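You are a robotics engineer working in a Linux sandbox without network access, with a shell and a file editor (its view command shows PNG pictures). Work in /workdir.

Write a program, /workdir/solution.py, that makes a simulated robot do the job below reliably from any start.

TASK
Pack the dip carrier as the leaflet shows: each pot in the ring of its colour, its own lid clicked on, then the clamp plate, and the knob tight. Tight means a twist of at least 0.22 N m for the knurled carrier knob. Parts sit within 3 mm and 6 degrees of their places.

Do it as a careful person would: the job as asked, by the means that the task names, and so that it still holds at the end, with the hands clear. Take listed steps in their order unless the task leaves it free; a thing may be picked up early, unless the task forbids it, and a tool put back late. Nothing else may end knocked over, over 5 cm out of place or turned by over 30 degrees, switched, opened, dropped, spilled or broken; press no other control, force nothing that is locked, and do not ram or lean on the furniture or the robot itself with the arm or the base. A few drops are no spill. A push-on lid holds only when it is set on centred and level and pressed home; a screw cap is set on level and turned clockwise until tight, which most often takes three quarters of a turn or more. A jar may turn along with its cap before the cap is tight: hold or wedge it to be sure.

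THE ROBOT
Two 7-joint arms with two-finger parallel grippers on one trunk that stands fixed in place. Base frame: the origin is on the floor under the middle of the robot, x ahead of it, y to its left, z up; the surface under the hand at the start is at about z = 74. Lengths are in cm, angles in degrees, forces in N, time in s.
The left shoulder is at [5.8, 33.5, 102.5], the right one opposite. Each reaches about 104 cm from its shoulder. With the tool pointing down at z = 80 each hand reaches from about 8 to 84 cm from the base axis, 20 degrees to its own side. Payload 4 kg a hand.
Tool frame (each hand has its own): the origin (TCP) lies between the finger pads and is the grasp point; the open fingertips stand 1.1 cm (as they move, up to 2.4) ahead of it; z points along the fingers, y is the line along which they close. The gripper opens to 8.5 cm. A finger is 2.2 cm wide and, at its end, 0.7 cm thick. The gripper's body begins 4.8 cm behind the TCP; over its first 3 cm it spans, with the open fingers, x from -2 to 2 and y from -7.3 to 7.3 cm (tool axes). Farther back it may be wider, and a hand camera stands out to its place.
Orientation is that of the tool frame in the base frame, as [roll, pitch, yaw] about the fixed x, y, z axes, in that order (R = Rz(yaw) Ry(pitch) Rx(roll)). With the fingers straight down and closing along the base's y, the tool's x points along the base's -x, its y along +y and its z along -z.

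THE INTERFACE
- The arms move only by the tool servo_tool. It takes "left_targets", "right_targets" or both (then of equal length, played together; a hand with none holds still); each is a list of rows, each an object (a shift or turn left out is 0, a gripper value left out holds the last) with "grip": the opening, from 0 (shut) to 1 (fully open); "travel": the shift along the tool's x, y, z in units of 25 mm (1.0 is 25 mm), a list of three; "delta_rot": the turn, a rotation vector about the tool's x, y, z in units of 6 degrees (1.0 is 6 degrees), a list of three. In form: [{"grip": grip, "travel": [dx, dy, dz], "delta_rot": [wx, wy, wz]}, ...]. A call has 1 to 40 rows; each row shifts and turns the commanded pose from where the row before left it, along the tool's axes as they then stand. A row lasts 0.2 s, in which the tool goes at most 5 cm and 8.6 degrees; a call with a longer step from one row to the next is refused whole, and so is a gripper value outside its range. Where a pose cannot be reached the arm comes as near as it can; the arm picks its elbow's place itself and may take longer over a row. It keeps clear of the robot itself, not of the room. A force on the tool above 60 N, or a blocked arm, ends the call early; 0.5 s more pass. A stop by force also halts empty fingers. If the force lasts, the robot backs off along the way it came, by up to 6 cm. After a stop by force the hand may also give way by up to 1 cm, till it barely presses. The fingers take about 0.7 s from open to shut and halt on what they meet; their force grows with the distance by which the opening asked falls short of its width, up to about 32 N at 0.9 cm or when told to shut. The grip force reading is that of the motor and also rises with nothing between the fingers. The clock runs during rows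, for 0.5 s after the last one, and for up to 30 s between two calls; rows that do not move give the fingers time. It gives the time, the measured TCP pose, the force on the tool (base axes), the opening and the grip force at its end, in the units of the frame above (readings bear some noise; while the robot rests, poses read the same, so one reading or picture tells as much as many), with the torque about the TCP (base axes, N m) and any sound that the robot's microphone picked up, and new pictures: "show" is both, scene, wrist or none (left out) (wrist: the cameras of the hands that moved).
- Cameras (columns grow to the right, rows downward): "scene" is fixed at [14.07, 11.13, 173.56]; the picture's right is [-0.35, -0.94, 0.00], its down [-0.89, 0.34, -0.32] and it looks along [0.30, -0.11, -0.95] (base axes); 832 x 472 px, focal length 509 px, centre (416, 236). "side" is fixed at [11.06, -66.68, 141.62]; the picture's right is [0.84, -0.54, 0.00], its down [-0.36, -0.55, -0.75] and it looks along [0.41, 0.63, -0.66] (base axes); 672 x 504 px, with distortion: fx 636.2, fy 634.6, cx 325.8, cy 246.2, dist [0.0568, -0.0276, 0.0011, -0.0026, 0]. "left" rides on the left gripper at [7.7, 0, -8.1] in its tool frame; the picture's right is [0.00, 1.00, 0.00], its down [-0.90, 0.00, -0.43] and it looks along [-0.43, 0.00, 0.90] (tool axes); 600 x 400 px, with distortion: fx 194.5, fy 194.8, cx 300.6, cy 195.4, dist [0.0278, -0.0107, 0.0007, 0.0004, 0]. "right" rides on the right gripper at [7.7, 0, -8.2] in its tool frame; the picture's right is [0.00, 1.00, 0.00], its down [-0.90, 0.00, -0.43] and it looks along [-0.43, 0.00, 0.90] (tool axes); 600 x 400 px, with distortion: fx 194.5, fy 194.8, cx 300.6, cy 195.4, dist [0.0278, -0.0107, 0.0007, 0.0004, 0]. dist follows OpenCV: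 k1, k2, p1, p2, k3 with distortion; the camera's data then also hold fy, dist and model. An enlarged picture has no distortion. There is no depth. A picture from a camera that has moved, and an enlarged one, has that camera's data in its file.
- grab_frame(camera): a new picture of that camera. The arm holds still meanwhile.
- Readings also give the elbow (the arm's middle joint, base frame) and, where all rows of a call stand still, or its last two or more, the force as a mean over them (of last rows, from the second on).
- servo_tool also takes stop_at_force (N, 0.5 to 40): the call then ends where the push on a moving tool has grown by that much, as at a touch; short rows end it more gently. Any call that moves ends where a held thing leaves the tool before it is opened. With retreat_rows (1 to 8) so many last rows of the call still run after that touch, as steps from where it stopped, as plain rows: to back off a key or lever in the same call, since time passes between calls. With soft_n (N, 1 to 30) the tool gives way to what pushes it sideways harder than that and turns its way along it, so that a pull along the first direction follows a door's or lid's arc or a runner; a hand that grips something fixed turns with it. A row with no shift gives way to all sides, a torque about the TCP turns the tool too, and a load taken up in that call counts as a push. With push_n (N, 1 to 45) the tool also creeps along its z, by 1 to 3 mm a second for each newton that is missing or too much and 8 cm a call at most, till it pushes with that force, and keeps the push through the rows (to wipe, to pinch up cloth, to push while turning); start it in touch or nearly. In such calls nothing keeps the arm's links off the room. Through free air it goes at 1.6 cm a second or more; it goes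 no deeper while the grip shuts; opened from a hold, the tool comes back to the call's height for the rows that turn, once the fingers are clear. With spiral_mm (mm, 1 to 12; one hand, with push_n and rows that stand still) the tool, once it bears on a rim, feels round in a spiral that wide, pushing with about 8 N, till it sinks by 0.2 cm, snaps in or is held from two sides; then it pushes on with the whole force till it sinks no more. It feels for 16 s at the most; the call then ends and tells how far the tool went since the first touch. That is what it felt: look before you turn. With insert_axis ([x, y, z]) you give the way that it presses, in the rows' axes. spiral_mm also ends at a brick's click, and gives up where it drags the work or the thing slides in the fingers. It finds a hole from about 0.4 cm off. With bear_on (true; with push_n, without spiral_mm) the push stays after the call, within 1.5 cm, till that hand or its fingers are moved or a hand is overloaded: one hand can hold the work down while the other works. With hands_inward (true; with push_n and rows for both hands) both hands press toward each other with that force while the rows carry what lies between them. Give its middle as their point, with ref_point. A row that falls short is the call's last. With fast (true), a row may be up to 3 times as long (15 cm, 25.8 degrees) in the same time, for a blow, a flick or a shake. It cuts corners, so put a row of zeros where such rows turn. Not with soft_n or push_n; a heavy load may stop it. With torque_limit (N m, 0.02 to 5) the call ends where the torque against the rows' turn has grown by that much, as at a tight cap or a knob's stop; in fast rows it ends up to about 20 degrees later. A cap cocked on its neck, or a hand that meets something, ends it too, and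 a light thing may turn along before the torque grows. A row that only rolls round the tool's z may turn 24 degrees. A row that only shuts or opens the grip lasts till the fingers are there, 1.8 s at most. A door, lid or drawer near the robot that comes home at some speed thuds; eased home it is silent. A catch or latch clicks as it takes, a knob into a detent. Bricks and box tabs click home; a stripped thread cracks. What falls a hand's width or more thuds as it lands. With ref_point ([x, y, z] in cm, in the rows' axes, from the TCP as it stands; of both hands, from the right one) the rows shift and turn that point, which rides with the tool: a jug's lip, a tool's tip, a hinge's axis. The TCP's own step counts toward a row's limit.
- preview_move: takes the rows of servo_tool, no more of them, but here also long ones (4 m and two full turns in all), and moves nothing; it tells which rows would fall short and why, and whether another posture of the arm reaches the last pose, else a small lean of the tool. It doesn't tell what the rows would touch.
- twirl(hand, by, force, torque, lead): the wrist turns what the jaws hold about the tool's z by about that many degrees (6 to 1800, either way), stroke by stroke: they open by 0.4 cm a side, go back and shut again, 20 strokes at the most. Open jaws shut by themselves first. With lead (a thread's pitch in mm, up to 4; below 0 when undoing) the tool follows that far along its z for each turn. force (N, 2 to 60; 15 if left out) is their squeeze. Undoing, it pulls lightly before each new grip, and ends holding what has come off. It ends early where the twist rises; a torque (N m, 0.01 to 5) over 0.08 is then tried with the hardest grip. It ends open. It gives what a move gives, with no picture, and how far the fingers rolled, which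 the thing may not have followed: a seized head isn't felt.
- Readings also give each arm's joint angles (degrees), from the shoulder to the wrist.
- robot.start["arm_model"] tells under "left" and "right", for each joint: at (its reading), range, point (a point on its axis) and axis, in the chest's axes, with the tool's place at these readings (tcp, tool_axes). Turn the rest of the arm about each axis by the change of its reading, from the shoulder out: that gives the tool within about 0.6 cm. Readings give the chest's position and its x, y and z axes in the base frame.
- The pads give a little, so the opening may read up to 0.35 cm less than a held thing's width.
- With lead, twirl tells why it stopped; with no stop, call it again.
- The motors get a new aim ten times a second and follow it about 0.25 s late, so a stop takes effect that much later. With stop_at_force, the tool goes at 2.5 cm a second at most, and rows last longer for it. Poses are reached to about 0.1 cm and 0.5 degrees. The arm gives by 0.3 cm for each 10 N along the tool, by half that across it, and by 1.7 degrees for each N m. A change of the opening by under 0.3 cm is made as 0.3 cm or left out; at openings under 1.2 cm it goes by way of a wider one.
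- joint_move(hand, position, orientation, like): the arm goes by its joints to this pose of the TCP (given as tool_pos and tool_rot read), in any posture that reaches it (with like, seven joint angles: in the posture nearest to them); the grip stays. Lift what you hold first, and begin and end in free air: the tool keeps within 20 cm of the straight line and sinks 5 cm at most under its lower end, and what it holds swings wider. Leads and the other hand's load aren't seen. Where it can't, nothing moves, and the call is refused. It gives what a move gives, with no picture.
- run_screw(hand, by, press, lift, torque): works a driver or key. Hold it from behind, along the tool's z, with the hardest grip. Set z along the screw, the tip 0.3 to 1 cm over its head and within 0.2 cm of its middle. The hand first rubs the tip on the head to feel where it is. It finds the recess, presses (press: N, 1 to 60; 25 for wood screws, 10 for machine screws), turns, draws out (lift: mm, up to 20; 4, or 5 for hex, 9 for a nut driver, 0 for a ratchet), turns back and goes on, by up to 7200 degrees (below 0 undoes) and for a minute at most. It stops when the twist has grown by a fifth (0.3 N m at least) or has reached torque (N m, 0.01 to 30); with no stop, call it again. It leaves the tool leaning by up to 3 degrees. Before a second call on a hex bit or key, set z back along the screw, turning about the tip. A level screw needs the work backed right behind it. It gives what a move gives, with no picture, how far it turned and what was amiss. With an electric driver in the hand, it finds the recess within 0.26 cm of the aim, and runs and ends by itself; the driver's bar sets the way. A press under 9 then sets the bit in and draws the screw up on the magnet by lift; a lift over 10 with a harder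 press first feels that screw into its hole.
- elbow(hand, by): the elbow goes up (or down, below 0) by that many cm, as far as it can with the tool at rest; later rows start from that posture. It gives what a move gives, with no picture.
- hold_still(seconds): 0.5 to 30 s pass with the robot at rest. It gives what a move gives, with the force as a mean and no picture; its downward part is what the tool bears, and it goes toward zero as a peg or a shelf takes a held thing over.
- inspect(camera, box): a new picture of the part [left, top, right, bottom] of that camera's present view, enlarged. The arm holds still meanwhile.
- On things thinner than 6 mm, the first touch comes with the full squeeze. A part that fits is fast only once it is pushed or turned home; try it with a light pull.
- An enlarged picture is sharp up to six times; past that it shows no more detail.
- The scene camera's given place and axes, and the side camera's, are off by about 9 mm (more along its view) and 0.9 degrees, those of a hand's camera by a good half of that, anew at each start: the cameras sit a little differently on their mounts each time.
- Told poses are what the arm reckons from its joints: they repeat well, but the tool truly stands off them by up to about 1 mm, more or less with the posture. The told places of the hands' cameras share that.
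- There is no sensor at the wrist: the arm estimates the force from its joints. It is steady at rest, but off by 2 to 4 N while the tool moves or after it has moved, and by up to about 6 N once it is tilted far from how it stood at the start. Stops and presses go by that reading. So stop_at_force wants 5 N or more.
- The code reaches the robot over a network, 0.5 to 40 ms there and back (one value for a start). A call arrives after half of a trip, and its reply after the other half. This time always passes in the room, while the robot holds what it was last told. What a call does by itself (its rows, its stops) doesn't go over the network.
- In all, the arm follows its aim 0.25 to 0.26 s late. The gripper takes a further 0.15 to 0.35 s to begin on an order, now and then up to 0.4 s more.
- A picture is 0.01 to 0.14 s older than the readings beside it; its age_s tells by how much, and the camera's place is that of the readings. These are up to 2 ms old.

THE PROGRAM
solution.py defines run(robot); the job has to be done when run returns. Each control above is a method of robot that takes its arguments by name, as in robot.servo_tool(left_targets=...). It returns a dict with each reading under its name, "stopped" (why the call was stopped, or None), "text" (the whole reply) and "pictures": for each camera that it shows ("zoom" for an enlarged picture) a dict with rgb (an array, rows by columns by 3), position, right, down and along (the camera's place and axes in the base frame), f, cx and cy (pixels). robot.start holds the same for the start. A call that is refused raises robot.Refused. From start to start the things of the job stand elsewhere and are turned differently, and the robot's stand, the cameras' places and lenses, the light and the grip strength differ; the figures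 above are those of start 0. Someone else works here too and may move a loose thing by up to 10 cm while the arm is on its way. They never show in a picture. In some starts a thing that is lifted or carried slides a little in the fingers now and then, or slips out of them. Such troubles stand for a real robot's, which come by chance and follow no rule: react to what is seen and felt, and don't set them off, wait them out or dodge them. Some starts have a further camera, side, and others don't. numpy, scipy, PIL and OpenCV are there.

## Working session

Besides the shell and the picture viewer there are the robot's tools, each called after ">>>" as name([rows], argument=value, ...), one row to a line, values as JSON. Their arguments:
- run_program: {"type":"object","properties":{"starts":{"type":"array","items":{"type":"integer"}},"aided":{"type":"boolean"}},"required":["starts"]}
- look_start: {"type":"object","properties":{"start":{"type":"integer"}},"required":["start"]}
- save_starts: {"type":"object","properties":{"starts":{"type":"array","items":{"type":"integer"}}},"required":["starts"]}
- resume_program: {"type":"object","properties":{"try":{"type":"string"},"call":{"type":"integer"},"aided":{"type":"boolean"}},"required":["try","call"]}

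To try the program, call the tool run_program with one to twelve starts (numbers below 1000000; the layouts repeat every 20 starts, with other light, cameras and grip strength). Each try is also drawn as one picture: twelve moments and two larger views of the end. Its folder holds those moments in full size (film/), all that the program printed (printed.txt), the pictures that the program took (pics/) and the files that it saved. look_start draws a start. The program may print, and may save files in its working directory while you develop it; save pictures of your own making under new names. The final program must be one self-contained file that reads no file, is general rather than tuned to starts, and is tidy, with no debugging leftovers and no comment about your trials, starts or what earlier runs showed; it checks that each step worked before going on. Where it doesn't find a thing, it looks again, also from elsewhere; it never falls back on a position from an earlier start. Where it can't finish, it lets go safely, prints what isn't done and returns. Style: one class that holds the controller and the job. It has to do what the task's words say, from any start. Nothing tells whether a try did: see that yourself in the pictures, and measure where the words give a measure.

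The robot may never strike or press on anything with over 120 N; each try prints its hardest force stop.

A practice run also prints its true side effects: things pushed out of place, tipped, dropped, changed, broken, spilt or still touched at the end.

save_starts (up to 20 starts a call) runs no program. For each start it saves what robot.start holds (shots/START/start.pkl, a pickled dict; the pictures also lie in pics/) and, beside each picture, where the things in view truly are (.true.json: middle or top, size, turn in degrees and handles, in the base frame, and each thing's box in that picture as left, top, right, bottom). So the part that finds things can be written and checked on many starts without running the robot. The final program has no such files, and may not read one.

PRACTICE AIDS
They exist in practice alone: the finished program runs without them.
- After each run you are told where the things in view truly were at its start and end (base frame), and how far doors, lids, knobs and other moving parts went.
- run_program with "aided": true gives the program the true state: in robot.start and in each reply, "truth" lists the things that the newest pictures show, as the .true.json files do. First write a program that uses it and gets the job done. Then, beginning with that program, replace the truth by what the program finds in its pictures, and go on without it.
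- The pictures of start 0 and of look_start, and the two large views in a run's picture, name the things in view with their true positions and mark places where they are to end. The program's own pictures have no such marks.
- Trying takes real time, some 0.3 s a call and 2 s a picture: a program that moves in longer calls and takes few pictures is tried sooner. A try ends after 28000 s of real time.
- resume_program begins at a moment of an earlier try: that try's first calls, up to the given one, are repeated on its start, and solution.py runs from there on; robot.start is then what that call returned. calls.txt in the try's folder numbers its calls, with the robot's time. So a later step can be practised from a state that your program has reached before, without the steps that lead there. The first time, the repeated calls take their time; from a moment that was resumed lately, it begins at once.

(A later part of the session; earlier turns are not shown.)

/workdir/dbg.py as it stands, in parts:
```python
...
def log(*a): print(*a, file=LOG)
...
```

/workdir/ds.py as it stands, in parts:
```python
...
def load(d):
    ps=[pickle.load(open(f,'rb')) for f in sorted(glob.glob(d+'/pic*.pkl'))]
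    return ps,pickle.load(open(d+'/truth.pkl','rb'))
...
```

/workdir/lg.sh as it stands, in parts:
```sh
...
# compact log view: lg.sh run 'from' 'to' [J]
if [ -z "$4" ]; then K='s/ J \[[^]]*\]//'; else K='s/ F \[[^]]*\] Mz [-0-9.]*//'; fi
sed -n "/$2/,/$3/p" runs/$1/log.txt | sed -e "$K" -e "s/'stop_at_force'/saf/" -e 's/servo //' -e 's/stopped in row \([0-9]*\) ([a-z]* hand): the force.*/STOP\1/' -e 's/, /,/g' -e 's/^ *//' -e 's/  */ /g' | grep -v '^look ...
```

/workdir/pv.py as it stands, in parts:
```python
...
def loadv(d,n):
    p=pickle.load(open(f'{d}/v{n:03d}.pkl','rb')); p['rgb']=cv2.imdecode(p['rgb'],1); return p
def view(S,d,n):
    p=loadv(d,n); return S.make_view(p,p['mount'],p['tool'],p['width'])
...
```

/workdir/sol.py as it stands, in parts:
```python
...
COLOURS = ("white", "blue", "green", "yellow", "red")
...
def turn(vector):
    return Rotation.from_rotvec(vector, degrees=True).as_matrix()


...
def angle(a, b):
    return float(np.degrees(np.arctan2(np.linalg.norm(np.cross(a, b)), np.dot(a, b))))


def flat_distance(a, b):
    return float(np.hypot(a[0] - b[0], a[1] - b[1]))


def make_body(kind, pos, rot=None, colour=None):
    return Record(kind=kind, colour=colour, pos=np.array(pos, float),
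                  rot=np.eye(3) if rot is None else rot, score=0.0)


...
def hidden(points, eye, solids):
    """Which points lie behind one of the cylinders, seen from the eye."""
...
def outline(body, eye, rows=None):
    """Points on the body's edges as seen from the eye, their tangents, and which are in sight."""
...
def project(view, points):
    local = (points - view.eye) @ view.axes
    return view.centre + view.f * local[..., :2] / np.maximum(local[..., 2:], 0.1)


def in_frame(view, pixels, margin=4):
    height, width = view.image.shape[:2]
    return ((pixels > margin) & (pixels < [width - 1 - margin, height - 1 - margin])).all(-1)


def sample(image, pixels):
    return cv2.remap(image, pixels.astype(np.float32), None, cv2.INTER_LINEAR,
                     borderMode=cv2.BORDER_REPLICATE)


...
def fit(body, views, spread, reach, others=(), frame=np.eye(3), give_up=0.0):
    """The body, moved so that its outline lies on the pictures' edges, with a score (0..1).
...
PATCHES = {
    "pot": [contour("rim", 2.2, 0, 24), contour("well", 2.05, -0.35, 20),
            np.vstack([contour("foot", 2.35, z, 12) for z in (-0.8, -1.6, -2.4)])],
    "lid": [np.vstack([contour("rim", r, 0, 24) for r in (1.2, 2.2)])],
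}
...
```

View /workdir/v/s.png

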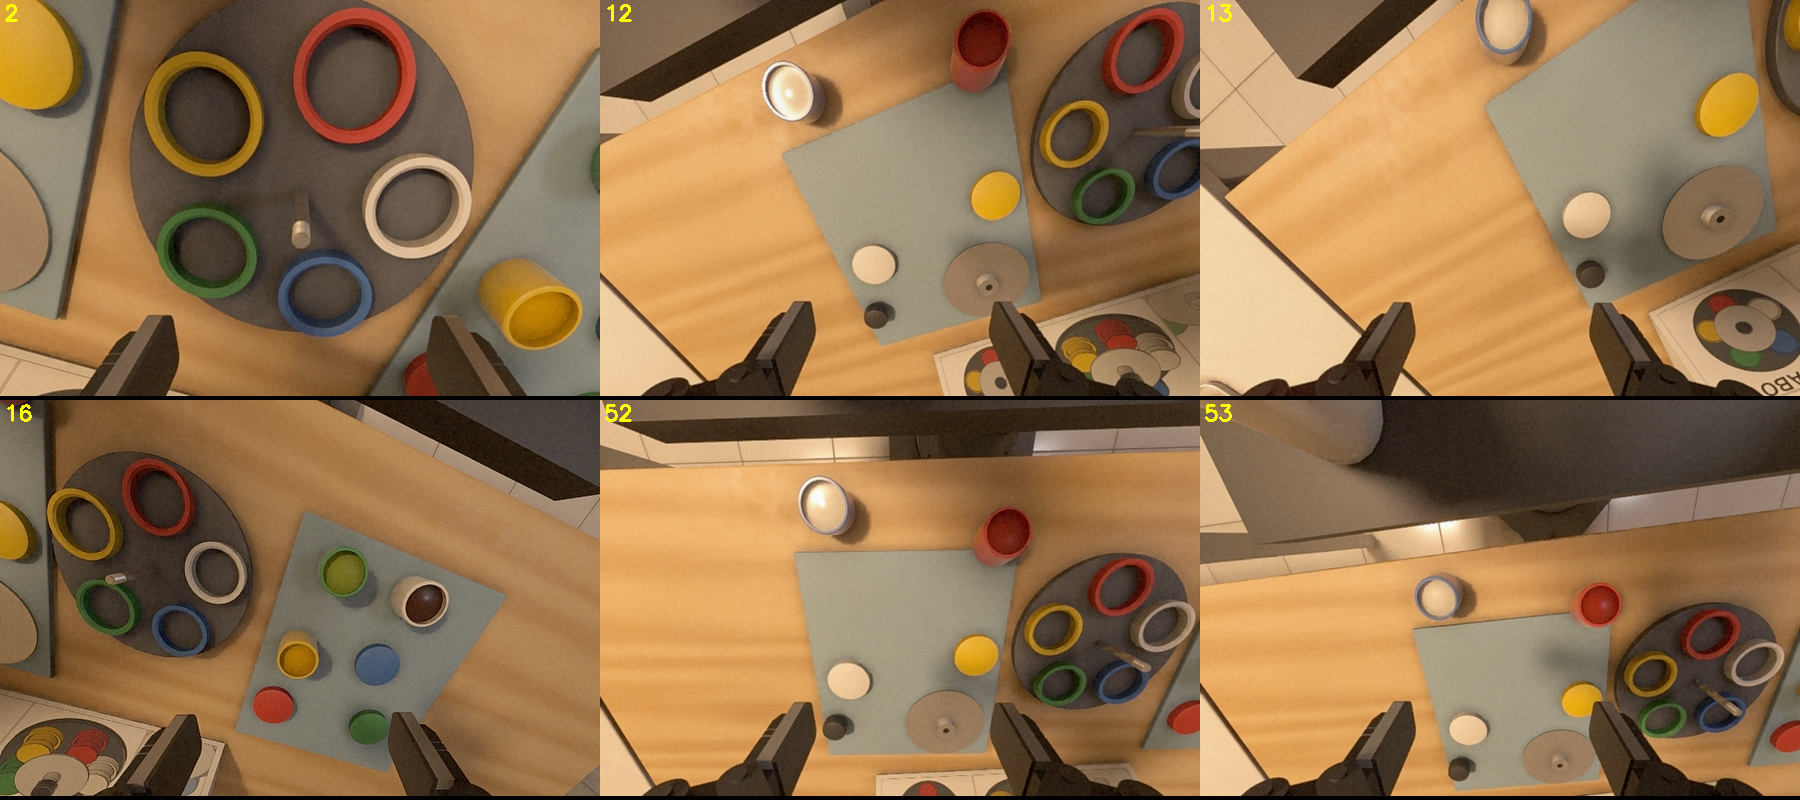

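```bash
cd /workdir && cat > c1.py <<'EOF'
import sys,glob,re,pickle,numpy as np,pv,sol as S,os
# collects colour samples of pots and lids (from the logs' fits) with true colours
lay={}
for l in open('all.txt'):
    if l.startswith('=='): st=int(l.split()[2]); lay[st]=[]; continue
    m=re.match(r'\s+(\w+) dip (pot|lid) \[(.*?)\]',l)
    if m: lay[st].append((m[1],m[2],np.array(eval(m[3]))))
out=[]
for d in sys.argv[1:]:
    st=int(d.split('start')[1])%20; L=open(d+'/log.txt').read().split('\n')
    states=sorted(glob.glob(d+'/state*.pkl'),key=lambda f:int(re.findall(r'state(\d+)',f)[0]))
    sys.modules['__main__'].Record=S.Record
    tints=pickle.load(open(states[0],'rb'))['tints']
    looks=[];jobs=[];seen=set()
    for l in L:
        m=re.match(r'\s+look (\d+)',l)
        if m: looks.append(int(m[1]))
        if l.startswith('> carry'): pass
        m=re.match(r'\s+(spot|fit) (\w*) (pot|lid) \[(.*?)\] t(\S+) s(\S+)(.*pics (.*))?',l)
        if m:
            pos=np.array(m[4].split(),float); ns=tuple(looks[-4:]) if m[1]=='spot' else tuple(eval(m[8]))
            t=[x for x in lay[st] if x[1]==m[3] and S.flat_distance(x[2],pos)<1.2 and pos[2]<79]
            if t and float(m[6])>.5 and (t[0][0],m[3],ns) not in seen and sum(1 for s in seen if s[:2]==(t[0][0],m[3]))<7:
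                seen.add((t[0][0],m[3],ns)); jobs.append((t[0][0],m[3],pos,ns,float(m[5])))
    cache={}
    for c,k,pos,ns,tilt in jobs:
        for n in ns:
            if n not in cache:
                if len(cache)>12: cache.clear()
                cache[n]=pv.view(S,d,n); cache[n].hand=pv.loadv(d,n)['hand']
        vs=[pv.view(S,d,n) if n not in cache else cache[n] for n in ns]; hand=pv.loadv(d,ns[0])['hand']
        b=S.make_body(k,pos)
        if tilt>8:
            b=max((S.fit(S.make_body(k,pos,S.turn(tilt*np.array([np.cos(h),np.sin(h),0]))),vs,(.3,.3,.3,8,8,0),.4) for h in np.radians([0,90,180,270])),key=lambda b:b.score)
        per=[]
        for patch in S.PATCHES[k]:
            pp=[]
            for v in vs:
                pts,_,keep=S.outline(b,v.eye,patch); px=S.project(v,pts); keep&=S.in_frame(v,px)&~S.hidden(pts,v.eye,v.fingers)
                pp.append(S.sample(v.rgb,px[None])[0][keep])
            per.append(pp)
        out.append(dict(run=d[5:],c=c,k=k,ns=ns,per=per,tints=tints[hand],hand=hand))
pickle.dump(out,open('col.pkl','wb')); print(len(out))
EOF
python3 c1.py runs/015_start[12456] runs/016_* && cat > c2.py <<'EOF'
import pickle,numpy as np,sol as S
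D=pickle.load(open('col.pkl','rb')); np.set_printoptions(precision=2,suppress=True,linewidth=200)
W=np.exp(2j*np.pi*np.arange(3)/3)
def hue(rgb,t): b=(rgb+2)/t[0]; return b@W/b.sum(-1)
import collections
res=collections.defaultdict(list)
for r in D:
    t=r['tints']; ref=hue(t*300-2,t)
    if r['c'] not in('white','blue'): continue
    row=[]
    for pp in r['per']:
        x=np.vstack(pp)
        if len(x)<3: row+= [np.nan]*2; continue
        h=(hue(x,t)/ref[1]).real; row+=[np.median(h),np.quantile(h,.8)]
    res[r['k'],r['c'],len(r['ns'])].append((row,r['run']))
for k in sorted(res):
    a=np.array([x[0] for x in res[k]]); print(k,len(a),'min',np.nanmin(a,0),'med',np.nanmedian(a,0),'max',np.nanmax(a,0))
for row,run in res['pot','blue',4]+res['pot','blue',1]+res['pot','blue',2]:
    if np.nanmean(row[::2])<.55: print(run,np.array(row))
EOF
python3 c2.py
```

```text
430
('lid', 'blue', 1) 10 min [0.95 1.02] med [1.01 1.07] max [1.06 1.11]
('lid', 'blue', 2) 10 min [0.96 1.04] med [1.01 1.08] max [1.06 1.12]
('lid', 'blue', 4) 23 min [0.94 1.01] med [1.01 1.07] max [1.05 1.1 ]
('lid', 'white', 1) 12 min [-0.16 -0.12] med [-0.07 -0.04] max [0.07 0.08]
('lid', 'white', 2) 12 min [-0.17 -0.11] med [-0.08 -0.03] max [0.07 0.08]
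('lid', 'white', 4) 26 min [-0.15 -0.12] med [-0.1  -0.05] max [0.06 0.08]
('pot', 'blue', 1) 13 min [0.53 0.68 0.05 0.17 0.35 0.41] med [0.64 0.76 0.22 0.29 0.46 0.57] max [0.77 0.91 0.4  0.52 0.53 0.63]
('pot', 'blue', 2) 11 min [0.6  0.7  0.1  0.17 0.4  0.65] med [0.72 0.83 0.3  0.35 0.54 0.84] max [0.83 0.97 0.4  0.47 0.61 0.89]
('pot', 'blue', 4) 16 min [ 0.35  0.51 -0.18 -0.13 -0.29 -0.05] med [0.52 0.61 0.16 0.29 0.48 0.67] max [0.71 0.8  0.36 0.46 0.77 0.91]
('pot', 'white', 1) 11 min [ 0.02  0.06 -0.34 -0.28 -0.06  0.  ] med [ 0.06  0.11 -0.24 -0.17 -0.01  0.05] max [ 0.21  0.24 -0.04 -0.03  0.11  0.19]
('pot', 'white', 2) 10 min [-0.01  0.03 -0.36 -0.29 -0.08 -0.01] med [ 0.05  0.11 -0.26 -0.17 -0.04  0.03] max [0.2  0.38 0.13 0.38 0.12 0.19]
('pot', 'white', 4) 18 min [ 0.03  0.06 -0.42 -0.32 -0.09  0.02] med [ 0.11  0.16 -0.21 -0.06  0.06  0.16] max [0.24 0.32 0.1  0.13 0.13 0.23]
015_start1 [0.45 0.57 0.16 0.26 0.61 0.89]
015_start2 [0.65 0.72 0.25 0.32 0.52 0.66]
015_start4 [0.52 0.64 0.16 0.32 0.43 0.69]
015_start5 [0.44 0.6  0.05 0.15 0.36 0.57]
016_start12 [0.53 0.61 0.07 0.22 0.44 0.59]
016_start17 [0.63 0.73 0.22 0.37 0.77 0.9 ]
016_start3 [0.55 0.66 0.15 0.22 0.59 0.75]
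016_start8 [ 0.42  0.59 -0.18 -0.13 -0.29 -0.05]
016_start8 [ 0.48  0.55  0.17  0.28 -0.18  0.03]
016_start8 [0.35 0.51 0.18 0.28 0.03 0.22]
016_start8 [ 0.43  0.54  0.05  0.29 -0.14 -0.05]
016_start8 [ 0.44  0.53  0.05  0.22 -0.19 -0.05]
016_start9 [0.54 0.62 0.24 0.31 0.73 0.85]
015_start1 [0.64 0.8  0.22 0.26 0.5  0.62]
015_start2 [0.71 0.85 0.4  0.52 0.53 0.62]
015_start4 [0.59 0.76 0.22 0.25 0.42 0.55]
015_start5 [0.55 0.68 0.1  0.22 0.35 0.41]
015_start6 [0.69 0.82 0.33 0.48 0.49 0.61]
016_start12 [0.64 0.69 0.2  0.29 0.42 0.48]
016_start14 [0.77 0.91 0.3  0.42 0.5  0.59]
016_start17 [0.65 0.77 0.32 0.43 0.51 0.63]
016_start3 [0.53 0.7  0.17 0.22 0.46 0.57]
016_start6 [0.71 0.84 0.29 0.46 0.46 0.55]
016_start8 [0.6  0.7  0.08 0.17  nan  nan]
016_start8 [0.66 0.71 0.05 0.19  nan  nan]
016_start9 [0.64 0.74 0.38 0.51 0.46 0.56]
015_start1 [0.72 0.83 0.23 0.26 0.58 0.84]
015_start4 [0.71 0.79 0.24 0.27 0.5  0.86]
015_start5 [0.6  0.7  0.1  0.17 0.4  0.65]
016_start12 [0.69 0.75 0.18 0.27 0.47 0.69]
016_start17 [0.74 0.83 0.3  0.35 0.61 0.89]
016_start3 [0.66 0.76 0.18 0.21 0.49 0.65]
```

```bash
cd /workdir && cat > c2.py <<'EOF'
import pickle,numpy as np,sol as S,collections
D=pickle.load(open('col.pkl','rb')); np.set_printoptions(precision=2,suppress=True,linewidth=200)
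W=np.exp(2j*np.pi*np.arange(3)/3)
def hue(sh,t): b=sh/t[0]; return b@W/b.sum(-1)
print(np.abs([hue(x,D[0]['tints']) for x in D[0]['tints']]),np.angle([hue(x,D[0]['tints']) for x in D[0]['tints']],deg=True))
res=collections.defaultdict(list)
for r in D:
    t=r['tints']; x=np.vstack(r['per'][0])+2
    if not len(x): continue
    h=hue(np.median(x/x.sum(1,keepdims=True),0),t)
    m=np.array([np.abs(h-hue(c,t)*np.linspace(.62,1.8,20)).min() for c in t]); i=S.COLOURS.index(r['c'])
    o=m.copy(); o[i]=9
    res[r['k'],r['c'],len(r['ns'])==4].append((o.min()-m[i],S.COLOURS[o.argmin()],r['run'],m[i]))
for k in sorted(res):
    a=sorted(res[k]); print(k,len(a),'margin %.3f %s %s'%a[0][:3],'med %.3f'%a[len(a)//2][0],'maxmiss %.3f'%max(x[3] for x in a))
EOF
python3 c2.py; awk '/^> pack .*lid.*white/{f=1} f{print} /^> pack .*lid.*blue/{exit}' runs/016_start3/log.txt | grep -n 'PLAN\|fit.*lid\|saf\|stop_at\|g0.00\|left the\|!! pack\|look' | sed -e 's/ J \[[^]]*\]//' -e 's/servo //' -e 's/, /,/g' -e 's/  */ /g' -e 's/ Mz [-0-9.]*//' -e "s/{'stop_at_force': /saf/" | grep -v look | cut -c1-175 | head -48
```

```text
[0.   0.29 0.23 0.36 0.42] [ 123.69 -139.6   119.16   48.44    4.63]
('lid', 'blue', False) 20 margin 0.277 white 016_start6 med 0.312 maxmiss 0.011
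('lid', 'blue', True) 23 margin 0.276 white 016_start6 med 0.300 maxmiss 0.010
('lid', 'green', False) 20 margin 0.178 white 015_start2 med 0.204 maxmiss 0.043
('lid', 'green', True) 24 margin 0.198 white 016_start8 med 0.213 maxmiss 0.040
('lid', 'red', False) 20 margin 0.283 yellow 016_start9 med 0.310 maxmiss 0.023
('lid', 'red', True) 24 margin 0.288 yellow 016_start8 med 0.321 maxmiss 0.023
('lid', 'white', False) 24 margin 0.098 green 016_start17 med 0.112 maxmiss 0.048
('lid', 'white', True) 26 margin 0.090 green 016_start8 med 0.109 maxmiss 0.046
('lid', 'yellow', False) 20 margin 0.269 red 016_start17 med 0.286 maxmiss 0.015
('lid', 'yellow', True) 21 margin 0.243 red 016_start8 med 0.292 maxmiss 0.017
('pot', 'blue', False) 24 margin 0.138 white 016_start3 med 0.190 maxmiss 0.031
('pot', 'blue', True) 16 margin 0.031 white 016_start8 med 0.137 maxmiss 0.079
('pot', 'green', False) 22 margin 0.116 white 016_start9 med 0.176 maxmiss 0.051
('pot', 'green', True) 20 margin 0.119 white 016_start8 med 0.143 maxmiss 0.037
('pot', 'red', False) 23 margin 0.205 yellow 016_start17 med 0.254 maxmiss 0.050
('pot', 'red', True) 22 margin 0.139 yellow 016_start14 med 0.221 maxmiss 0.039
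('pot', 'white', False) 21 margin 0.065 blue 016_start9 med 0.127 maxmiss 0.070
('pot', 'white', True) 18 margin 0.045 blue 016_start9 med 0.117 maxmiss 0.080
('pot', 'yellow', False) 21 margin 0.215 red 016_start9 med 0.231 maxmiss 0.017
('pot', 'yellow', True) 21 margin 0.117 white 016_start8 med 0.199 maxmiss 0.058
2: PLAN white lid [ 24.05 -21.34 74.96] t4.2 s0.83 right lean -4 twist 162 d 26.7 clear 6.2 cpu 0.2
6: fit white lid [ 24.08 -21.34 75.03] t0.9 s0.93 d [ 0.02 -0.01 0.07] pics [51]
7: fit white lid [ 24.09 -21.33 75.09] t0.0 s0.93 d [0.01 0.02 0.06] pics [51]
9: #194 r n10 saf10} t 320.7 [24.3,-21.06,78.36] [180.0,4.1,51.8] F [-0.9,-0.3,1.4] w 6.88 [0.04 0.05 0.12] 
12: fit white lid [ 24.09 -21.34 75.03] t0.5 s0.92 d [-0. -0.01 -0.06] pics [51,52]
13: fit white lid [ 24.09 -21.33 75.06] t0.0 s0.91 d [0.01 0.01 0.03] pics [51,52]
16: #199 r n5 saf10} t 325.4 [24.18,-21.24,76.43] [179.5,3.9,51.2] F [-0.4,-1.1,9.0] w 6.96 [ 0. -0.02 0.22] 
17: #200 r n1 g0.00 t 327.3 [24.26,-21.11,76.82] [178.8,3.6,51.4] F [-0.7,0.1,19.5] w 5.4 [0.08 0.11 0.61] 
19: #201 r n10 t 328.3 [24.21,-21.22,78.23] [179.8,3.8,51.5] F [0.2,-0.2,-0.5] w 0.04 [-0.05 -0.11 -5.93] stopped in row 3 (right hand): the held thing left the tool; the comm
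21:!! pack: it slipped out of the fingers
40: PLAN white lid [ 24.02 -21.43 76.47] t1.0 s0.00 right lean -8 twist 162 d 27.2 clear 7.3 cpu 0.2
44: fit white lid [ 24.53 -21.7 75.16] t0.2 s0.91 d [ 0.52 -0.27 -1.31] pics [58]
45: fit white lid [ 24.52 -21.71 75.11] t0.0 s0.91 d [-0.01 -0.01 -0.05] pics [58]
47: #219 r n10 saf10} t 355.8 [24.89,-21.34,78.28] [-179.8,8.0,51.5] F [-0.2,-0.3,2.0] w 6.92 [ 0.03 -0.06 -0.02] 
50: fit white lid [ 24.51 -21.71 75.11] t0.1 s0.92 d [-0. -0. 0.] pics [58,59]
51: fit white lid [ 24.51 -21.71 75.11] t0.0 s0.91 d [-0. 0. 0.] pics [58,59]
53: #223 r n5 saf10} t 359.4 [24.76,-21.52,76.52] [179.6,7.8,51.4] F [0.0,-1.2,8.8] w 7.0 [ 0.07 -0.02 0.2 ] 
54: #224 r n1 g0.00 t 361.2 [24.81,-21.48,76.92] [178.9,7.8,51.5] F [-0.2,0.1,17.3] w 5.32 [0.12 0.02 0.6 ] 
56: #225 r n10 t 362.4 [24.67,-21.6,78.33] [179.9,8.1,51.5] F [-0.3,-0.3,-0.7] w 0.0 [-0.14 -0.12 -5.88] stopped in row 3 (right hand): the held thing left the tool; the comma
58:!! pack: it slipped out of the fingers
77: PLAN white lid [ 24.34 -21.82 76.52] t1.0 s0.00 right lean -8 twist 162 d 27.3 clear 7.0 cpu 0.2
81: fit white lid [ 24.8 -22.2 75.14] t0.1 s0.92 d [ 0.45 -0.38 -1.38] pics [65]
82: fit white lid [ 24.79 -22.21 75.1 ] t0.0 s0.92 d [-0.01 -0.02 -0.05] pics [65]
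84: #243 r n10 saf10} t 389.5 [25.13,-21.86,78.16] [-179.8,8.1,50.2] F [0.1,-1.0,1.6] w 6.92 [-0.01 -0.07 -0.13] 
87: fit white lid [ 24.78 -22.22 75.08] t0.2 s0.90 d [-0.01 -0. -0.02] pics [65,66]
88: fit white lid [ 24.78 -22.22 75.09] t0.0 s0.90 d [0. 0. 0.01] pics [65,66]
90: #247 r n5 saf10} t 393.1 [25.04,-21.99,76.5] [179.6,7.7,50.1] F [1.9,-0.8,10.1] w 7.0 [0.08 0.02 0.2 ] 
91: #248 r n1 g0.00 t 394.7 [25.03,-21.96,76.94] [178.8,8.0,50.2] F [-0.7,0.7,23.3] w 5.32 [0.07 0.05 0.64] 
93: #249 r n10 t 395.7 [24.96,-22.04,78.47] [179.8,8.0,50.3] F [-0.1,-0.3,0.4] w 4.16 [-0.07 -0.08 -5.78] stopped in row 3 (right hand): the held thing left the tool; the comm
95:!! pack: it slipped out of the fingers
114: PLAN white lid [ 24.69 -22.28 76.62] t1.0 s0.00 right lean -8 twist 162 d 27.2 clear 6.8 cpu 0.2
118: fit white lid [ 25.08 -22.77 75.14] t0.3 s0.89 d [ 0.4 -0.49 -1.48] pics [72]
119: fit white lid [ 25.07 -22.78 75.09] t0.0 s0.90 d [-0.01 -0.02 -0.05] pics [72]
121: #267 r n10 saf10} t 423.2 [25.37,-22.32,78.22] [-179.9,8.1,48.4] F [0.3,0.0,2.2] w 6.92 [-0.07 0.05 -0.06] 
124: fit white lid [ 25.08 -22.79 75.11] t0.1 s0.86 d [ 0.01 -0. 0.02] pics [72,73]
125: fit white lid [ 25.08 -22.79 75.11] t0.0 s0.86 d [-0. -0. -0.] pics [72,73]
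127: #271 r n5 saf10} t 426.8 [25.29,-22.57,76.51] [179.6,7.9,48.2] F [-0.2,0.2,9.4] w 7.0 [0.03 0.01 0.19] 
128: #272 r n1 g0.00 t 428.8 [25.31,-22.32,77.55] [180.0,6.8,48.8] F [-3.5,4.3,40.8] w 0.6 [0.05 0.26 1.23] 
130:!! pack: the fingers didn't get hold of it
149: PLAN white lid [ 25.08 -22.79 75.11] t0.0 s0.86 right lean -8 twist 186 d 27.0 clear 5.1 cpu 0.3
153: fit white lid [ 24.89 -23.2 75.06] t0.9 s0.86 d [-0.19 -0.41 -0.05] pics [79]
154: fit white lid [ 24.91 -23.2 75.11] t0.0 s0.85 d [0.02 0. 0.05] pics [79]
156: #291 r n10 saf10} t 458.2 [25.4,-23.05,78.25] [179.8,8.0,22.9] F [-0.6,0.6,2.6] w 6.92 [-0.02 -0.07 -0.05] 
159: fit white lid [ 24.89 -23.2 75.08] t0.2 s0.85 d [-0.02 -0. -0.02] pics [79,80]
160: fit white lid [ 24.9 -23.2 75.09] t0.0 s0.85 d [0. 0. 0.01] pics [79,80]
162: #295 r n5 saf10} t 461.9 [25.03,-23.24,76.27] [179.7,8.1,22.9] F [-2.2,-0.7,3.2] w 6.92 [-0.12 -0.15 -0.03] 
163: #296 r n1 g0.00 t 463.6 [25.17,-23.18,76.25] [179.7,8.0,23.2] F [-0.9,0.0,0.3] w 5.48 [ 0.02 -0.09 -0.05] 
169: fit white lid [40.89 7.32 82.37] t0.6 s0.79 d [ 0.19 -0.13 0.07] pics [81]
```

```bash
cd /workdir && for r in 016_start6 016_start17; do echo == $r; awk '/^> tighten/{f=1} f' runs/$r/log.txt | awk '/torque_limit/{match($0,/Mz [-0-9.]*/); m=substr($0,RSTART+3,RLENGTH-3); s=""; if(match($0,/row [0-9]*/)) s=substr($0,RSTART,RLENGTH); match($0,/ n[0-9]+/); n=substr($0,RSTART,RLENGTH)} /STROKE/{printf "[%s %s %s|%s %s] ",n,s,m,$3,$4} /fit.*knob|!!|^> /{print}' | cut -c1-900; done; grep -h -B1 'left the tool' runs/016_start{3,6,14,17}/log.txt | grep -v '^--' | sed -e 's/ J \[[^]]*\]//' -e 's/servo //' -e 's/, /,/g' -e 's/  */ /g' -e 's/ Mz [-0-9.]*//' -e 's/ F \[[^]]*\]//' | cut -c1-140
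```

```text
== 016_start6
> tighten (after call 400)
[ n28  0.0|0.15 ] [ n4  0.13|-0.08 ] [ n4  0.12|0.00 ] [ n4  0.13|0.04 ] [ n4  0.04|0.06 ] [ n4  0.05|0.00 ] [ n4  -0.01|0.01 ] [ n4  -0.02|0.07 ] [ n4  0.1|-0.02 ] [ n4  0.24|0.00 ] [ n4  0.01|0.00 ] [ n4  0.22|0.00 ] [ n4  0.02|0.01 ] [ n4  0.02|-0.02 ] [ n4  0.18|0.01 ] [ n4  0.01|-0.02 ] [ n4  0.17|0.01 ] [ n4  0.08|0.05 ] [ n4  0.12|-0.05 ] [ n4  0.12|0.06 ] [ n4  0.13|-0.02 ] [ n4  0.04|0.04 ] [ n4  0.1|0.05 ] [ n4  0.03|0.02 ] [ n4  0.09|0.04 ] [ n4  0.09|-0.01 ] !! tighten: it didn't get tight
!! pack: it didn't get tight
> put_back (after call 532)
> find_carrier (after call 532)
> pack ('knob', None) (after call 546)
> on_seat ('knob', None) (after call 546)
      fit  knob [45.82 -3.53 84.41] t0.2 s0.90 d [ 0.    0.02 -0.38] pics [100]
> tighten (after call 548)
[ n28  0.17|0.03 ] [ n28  0.11|-0.05 ] [ n28  0.21|0.06 ] [ n28 row 12 0.08|-0.04 ] [ n28 row 24 -0.06|0.20 pop,] [ n5 row 3 -0.02|0.40 pop,] > press_lids_again (after call 581)
> on_seat ('knob', None) (after call 581)
      fit  knob [45.78 -3.51 84.04] t0.2 s0.91 d [-0.04  0.03  0.  ] pics [101]
> put_back (after call 583)
== 016_start17
> tighten (after call 374)
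[ n28  -0.03|-0.01 ] [ n28  -0.06|0.07 ] [ n28  -0.05|0.00 ] [ n28  0.05|-0.04 ] [ n28  -0.14|-0.01 ] [ n28  -0.08|0.02 ] [ n28  -0.07|-0.01 ] [ n28  -0.05|-0.02 ] [ n28  -0.18|0.04 ] [ n28  -0.09|0.10 ] [ n28 row 11 -0.3|0.34 ] > press_lids_again (after call 439)
> on_seat ('knob', None) (after call 439)
      fit  knob [47.8  -4.09 84.07] t0.5 s0.91 d [ 0.03  0.06 -0.01] pics [84]
> put_back (after call 441)
> carry (after call 106)
 #107 l n9 t 182.5 [31.92,19.05,85.3] [-179.6,0.0,-124.8] w 2.84 [ 0.03 -0.02 0.1 ] stopped in row 8 (left hand): the held thing left the to
> carry (after call 200)
 #201 r n10 t 328.3 [24.21,-21.22,78.23] [179.8,3.8,51.5] w 0.04 [-0.05 -0.11 -5.93] stopped in row 3 (right hand): the held thing left the 
> carry (after call 224)
 #225 r n10 t 362.4 [24.67,-21.6,78.33] [179.9,8.1,51.5] w 0.0 [-0.14 -0.12 -5.88] stopped in row 3 (right hand): the held thing left the to
> carry (after call 248)
 #249 r n10 t 395.7 [24.96,-22.04,78.47] [179.8,8.0,50.3] w 4.16 [-0.07 -0.08 -5.78] stopped in row 3 (right hand): the held thing left the 
 #87 r n9 t 138.7 [51.28,-33.05,85.13] [179.5,-0.1,102.5] w 4.65 [-0.02 -0.14 0.04] 
 #88 r n24 t 140.4 [59.59,-25.08,85.17] [179.5,0.0,114.9] w 3.15 [ 8.13 -25.48 0.08] stopped in row 6 (right hand): the held thing left the 
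 #212 r n9 t 334.7 [43.46,-34.33,83.45] [-179.9,0.1,100.3] w 5.42 [-0.09 0.11 0.04] 
 #213 r n32 t 336.4 [35.06,-29.55,83.41] [179.8,0.0,102.8] w 0.84 [ -8.74 -32.62 0. ] stopped in row 6 (right hand): the held thing left the
 #193 l n9 t 312.7 [50.2,32.71,83.46] [-179.8,-0.1,-115.0] w 5.48 [ 0.04 0.01 -0.02] 
 #194 l n15 t 314.4 [53.54,24.62,83.48] [180.0,0.1,-125.1] w 0.0 [-6.12 14.97 -0. ] stopped in row 5 (left hand): the held thing left the to
> carry (after call 144)
 #145 l n9 t 226.6 [38.61,16.47,85.05] [179.7,-0.1,-129.2] w 3.4 [-0.08 -0.02 -0.02] stopped in row 9 (left hand): the held thing left the t
```

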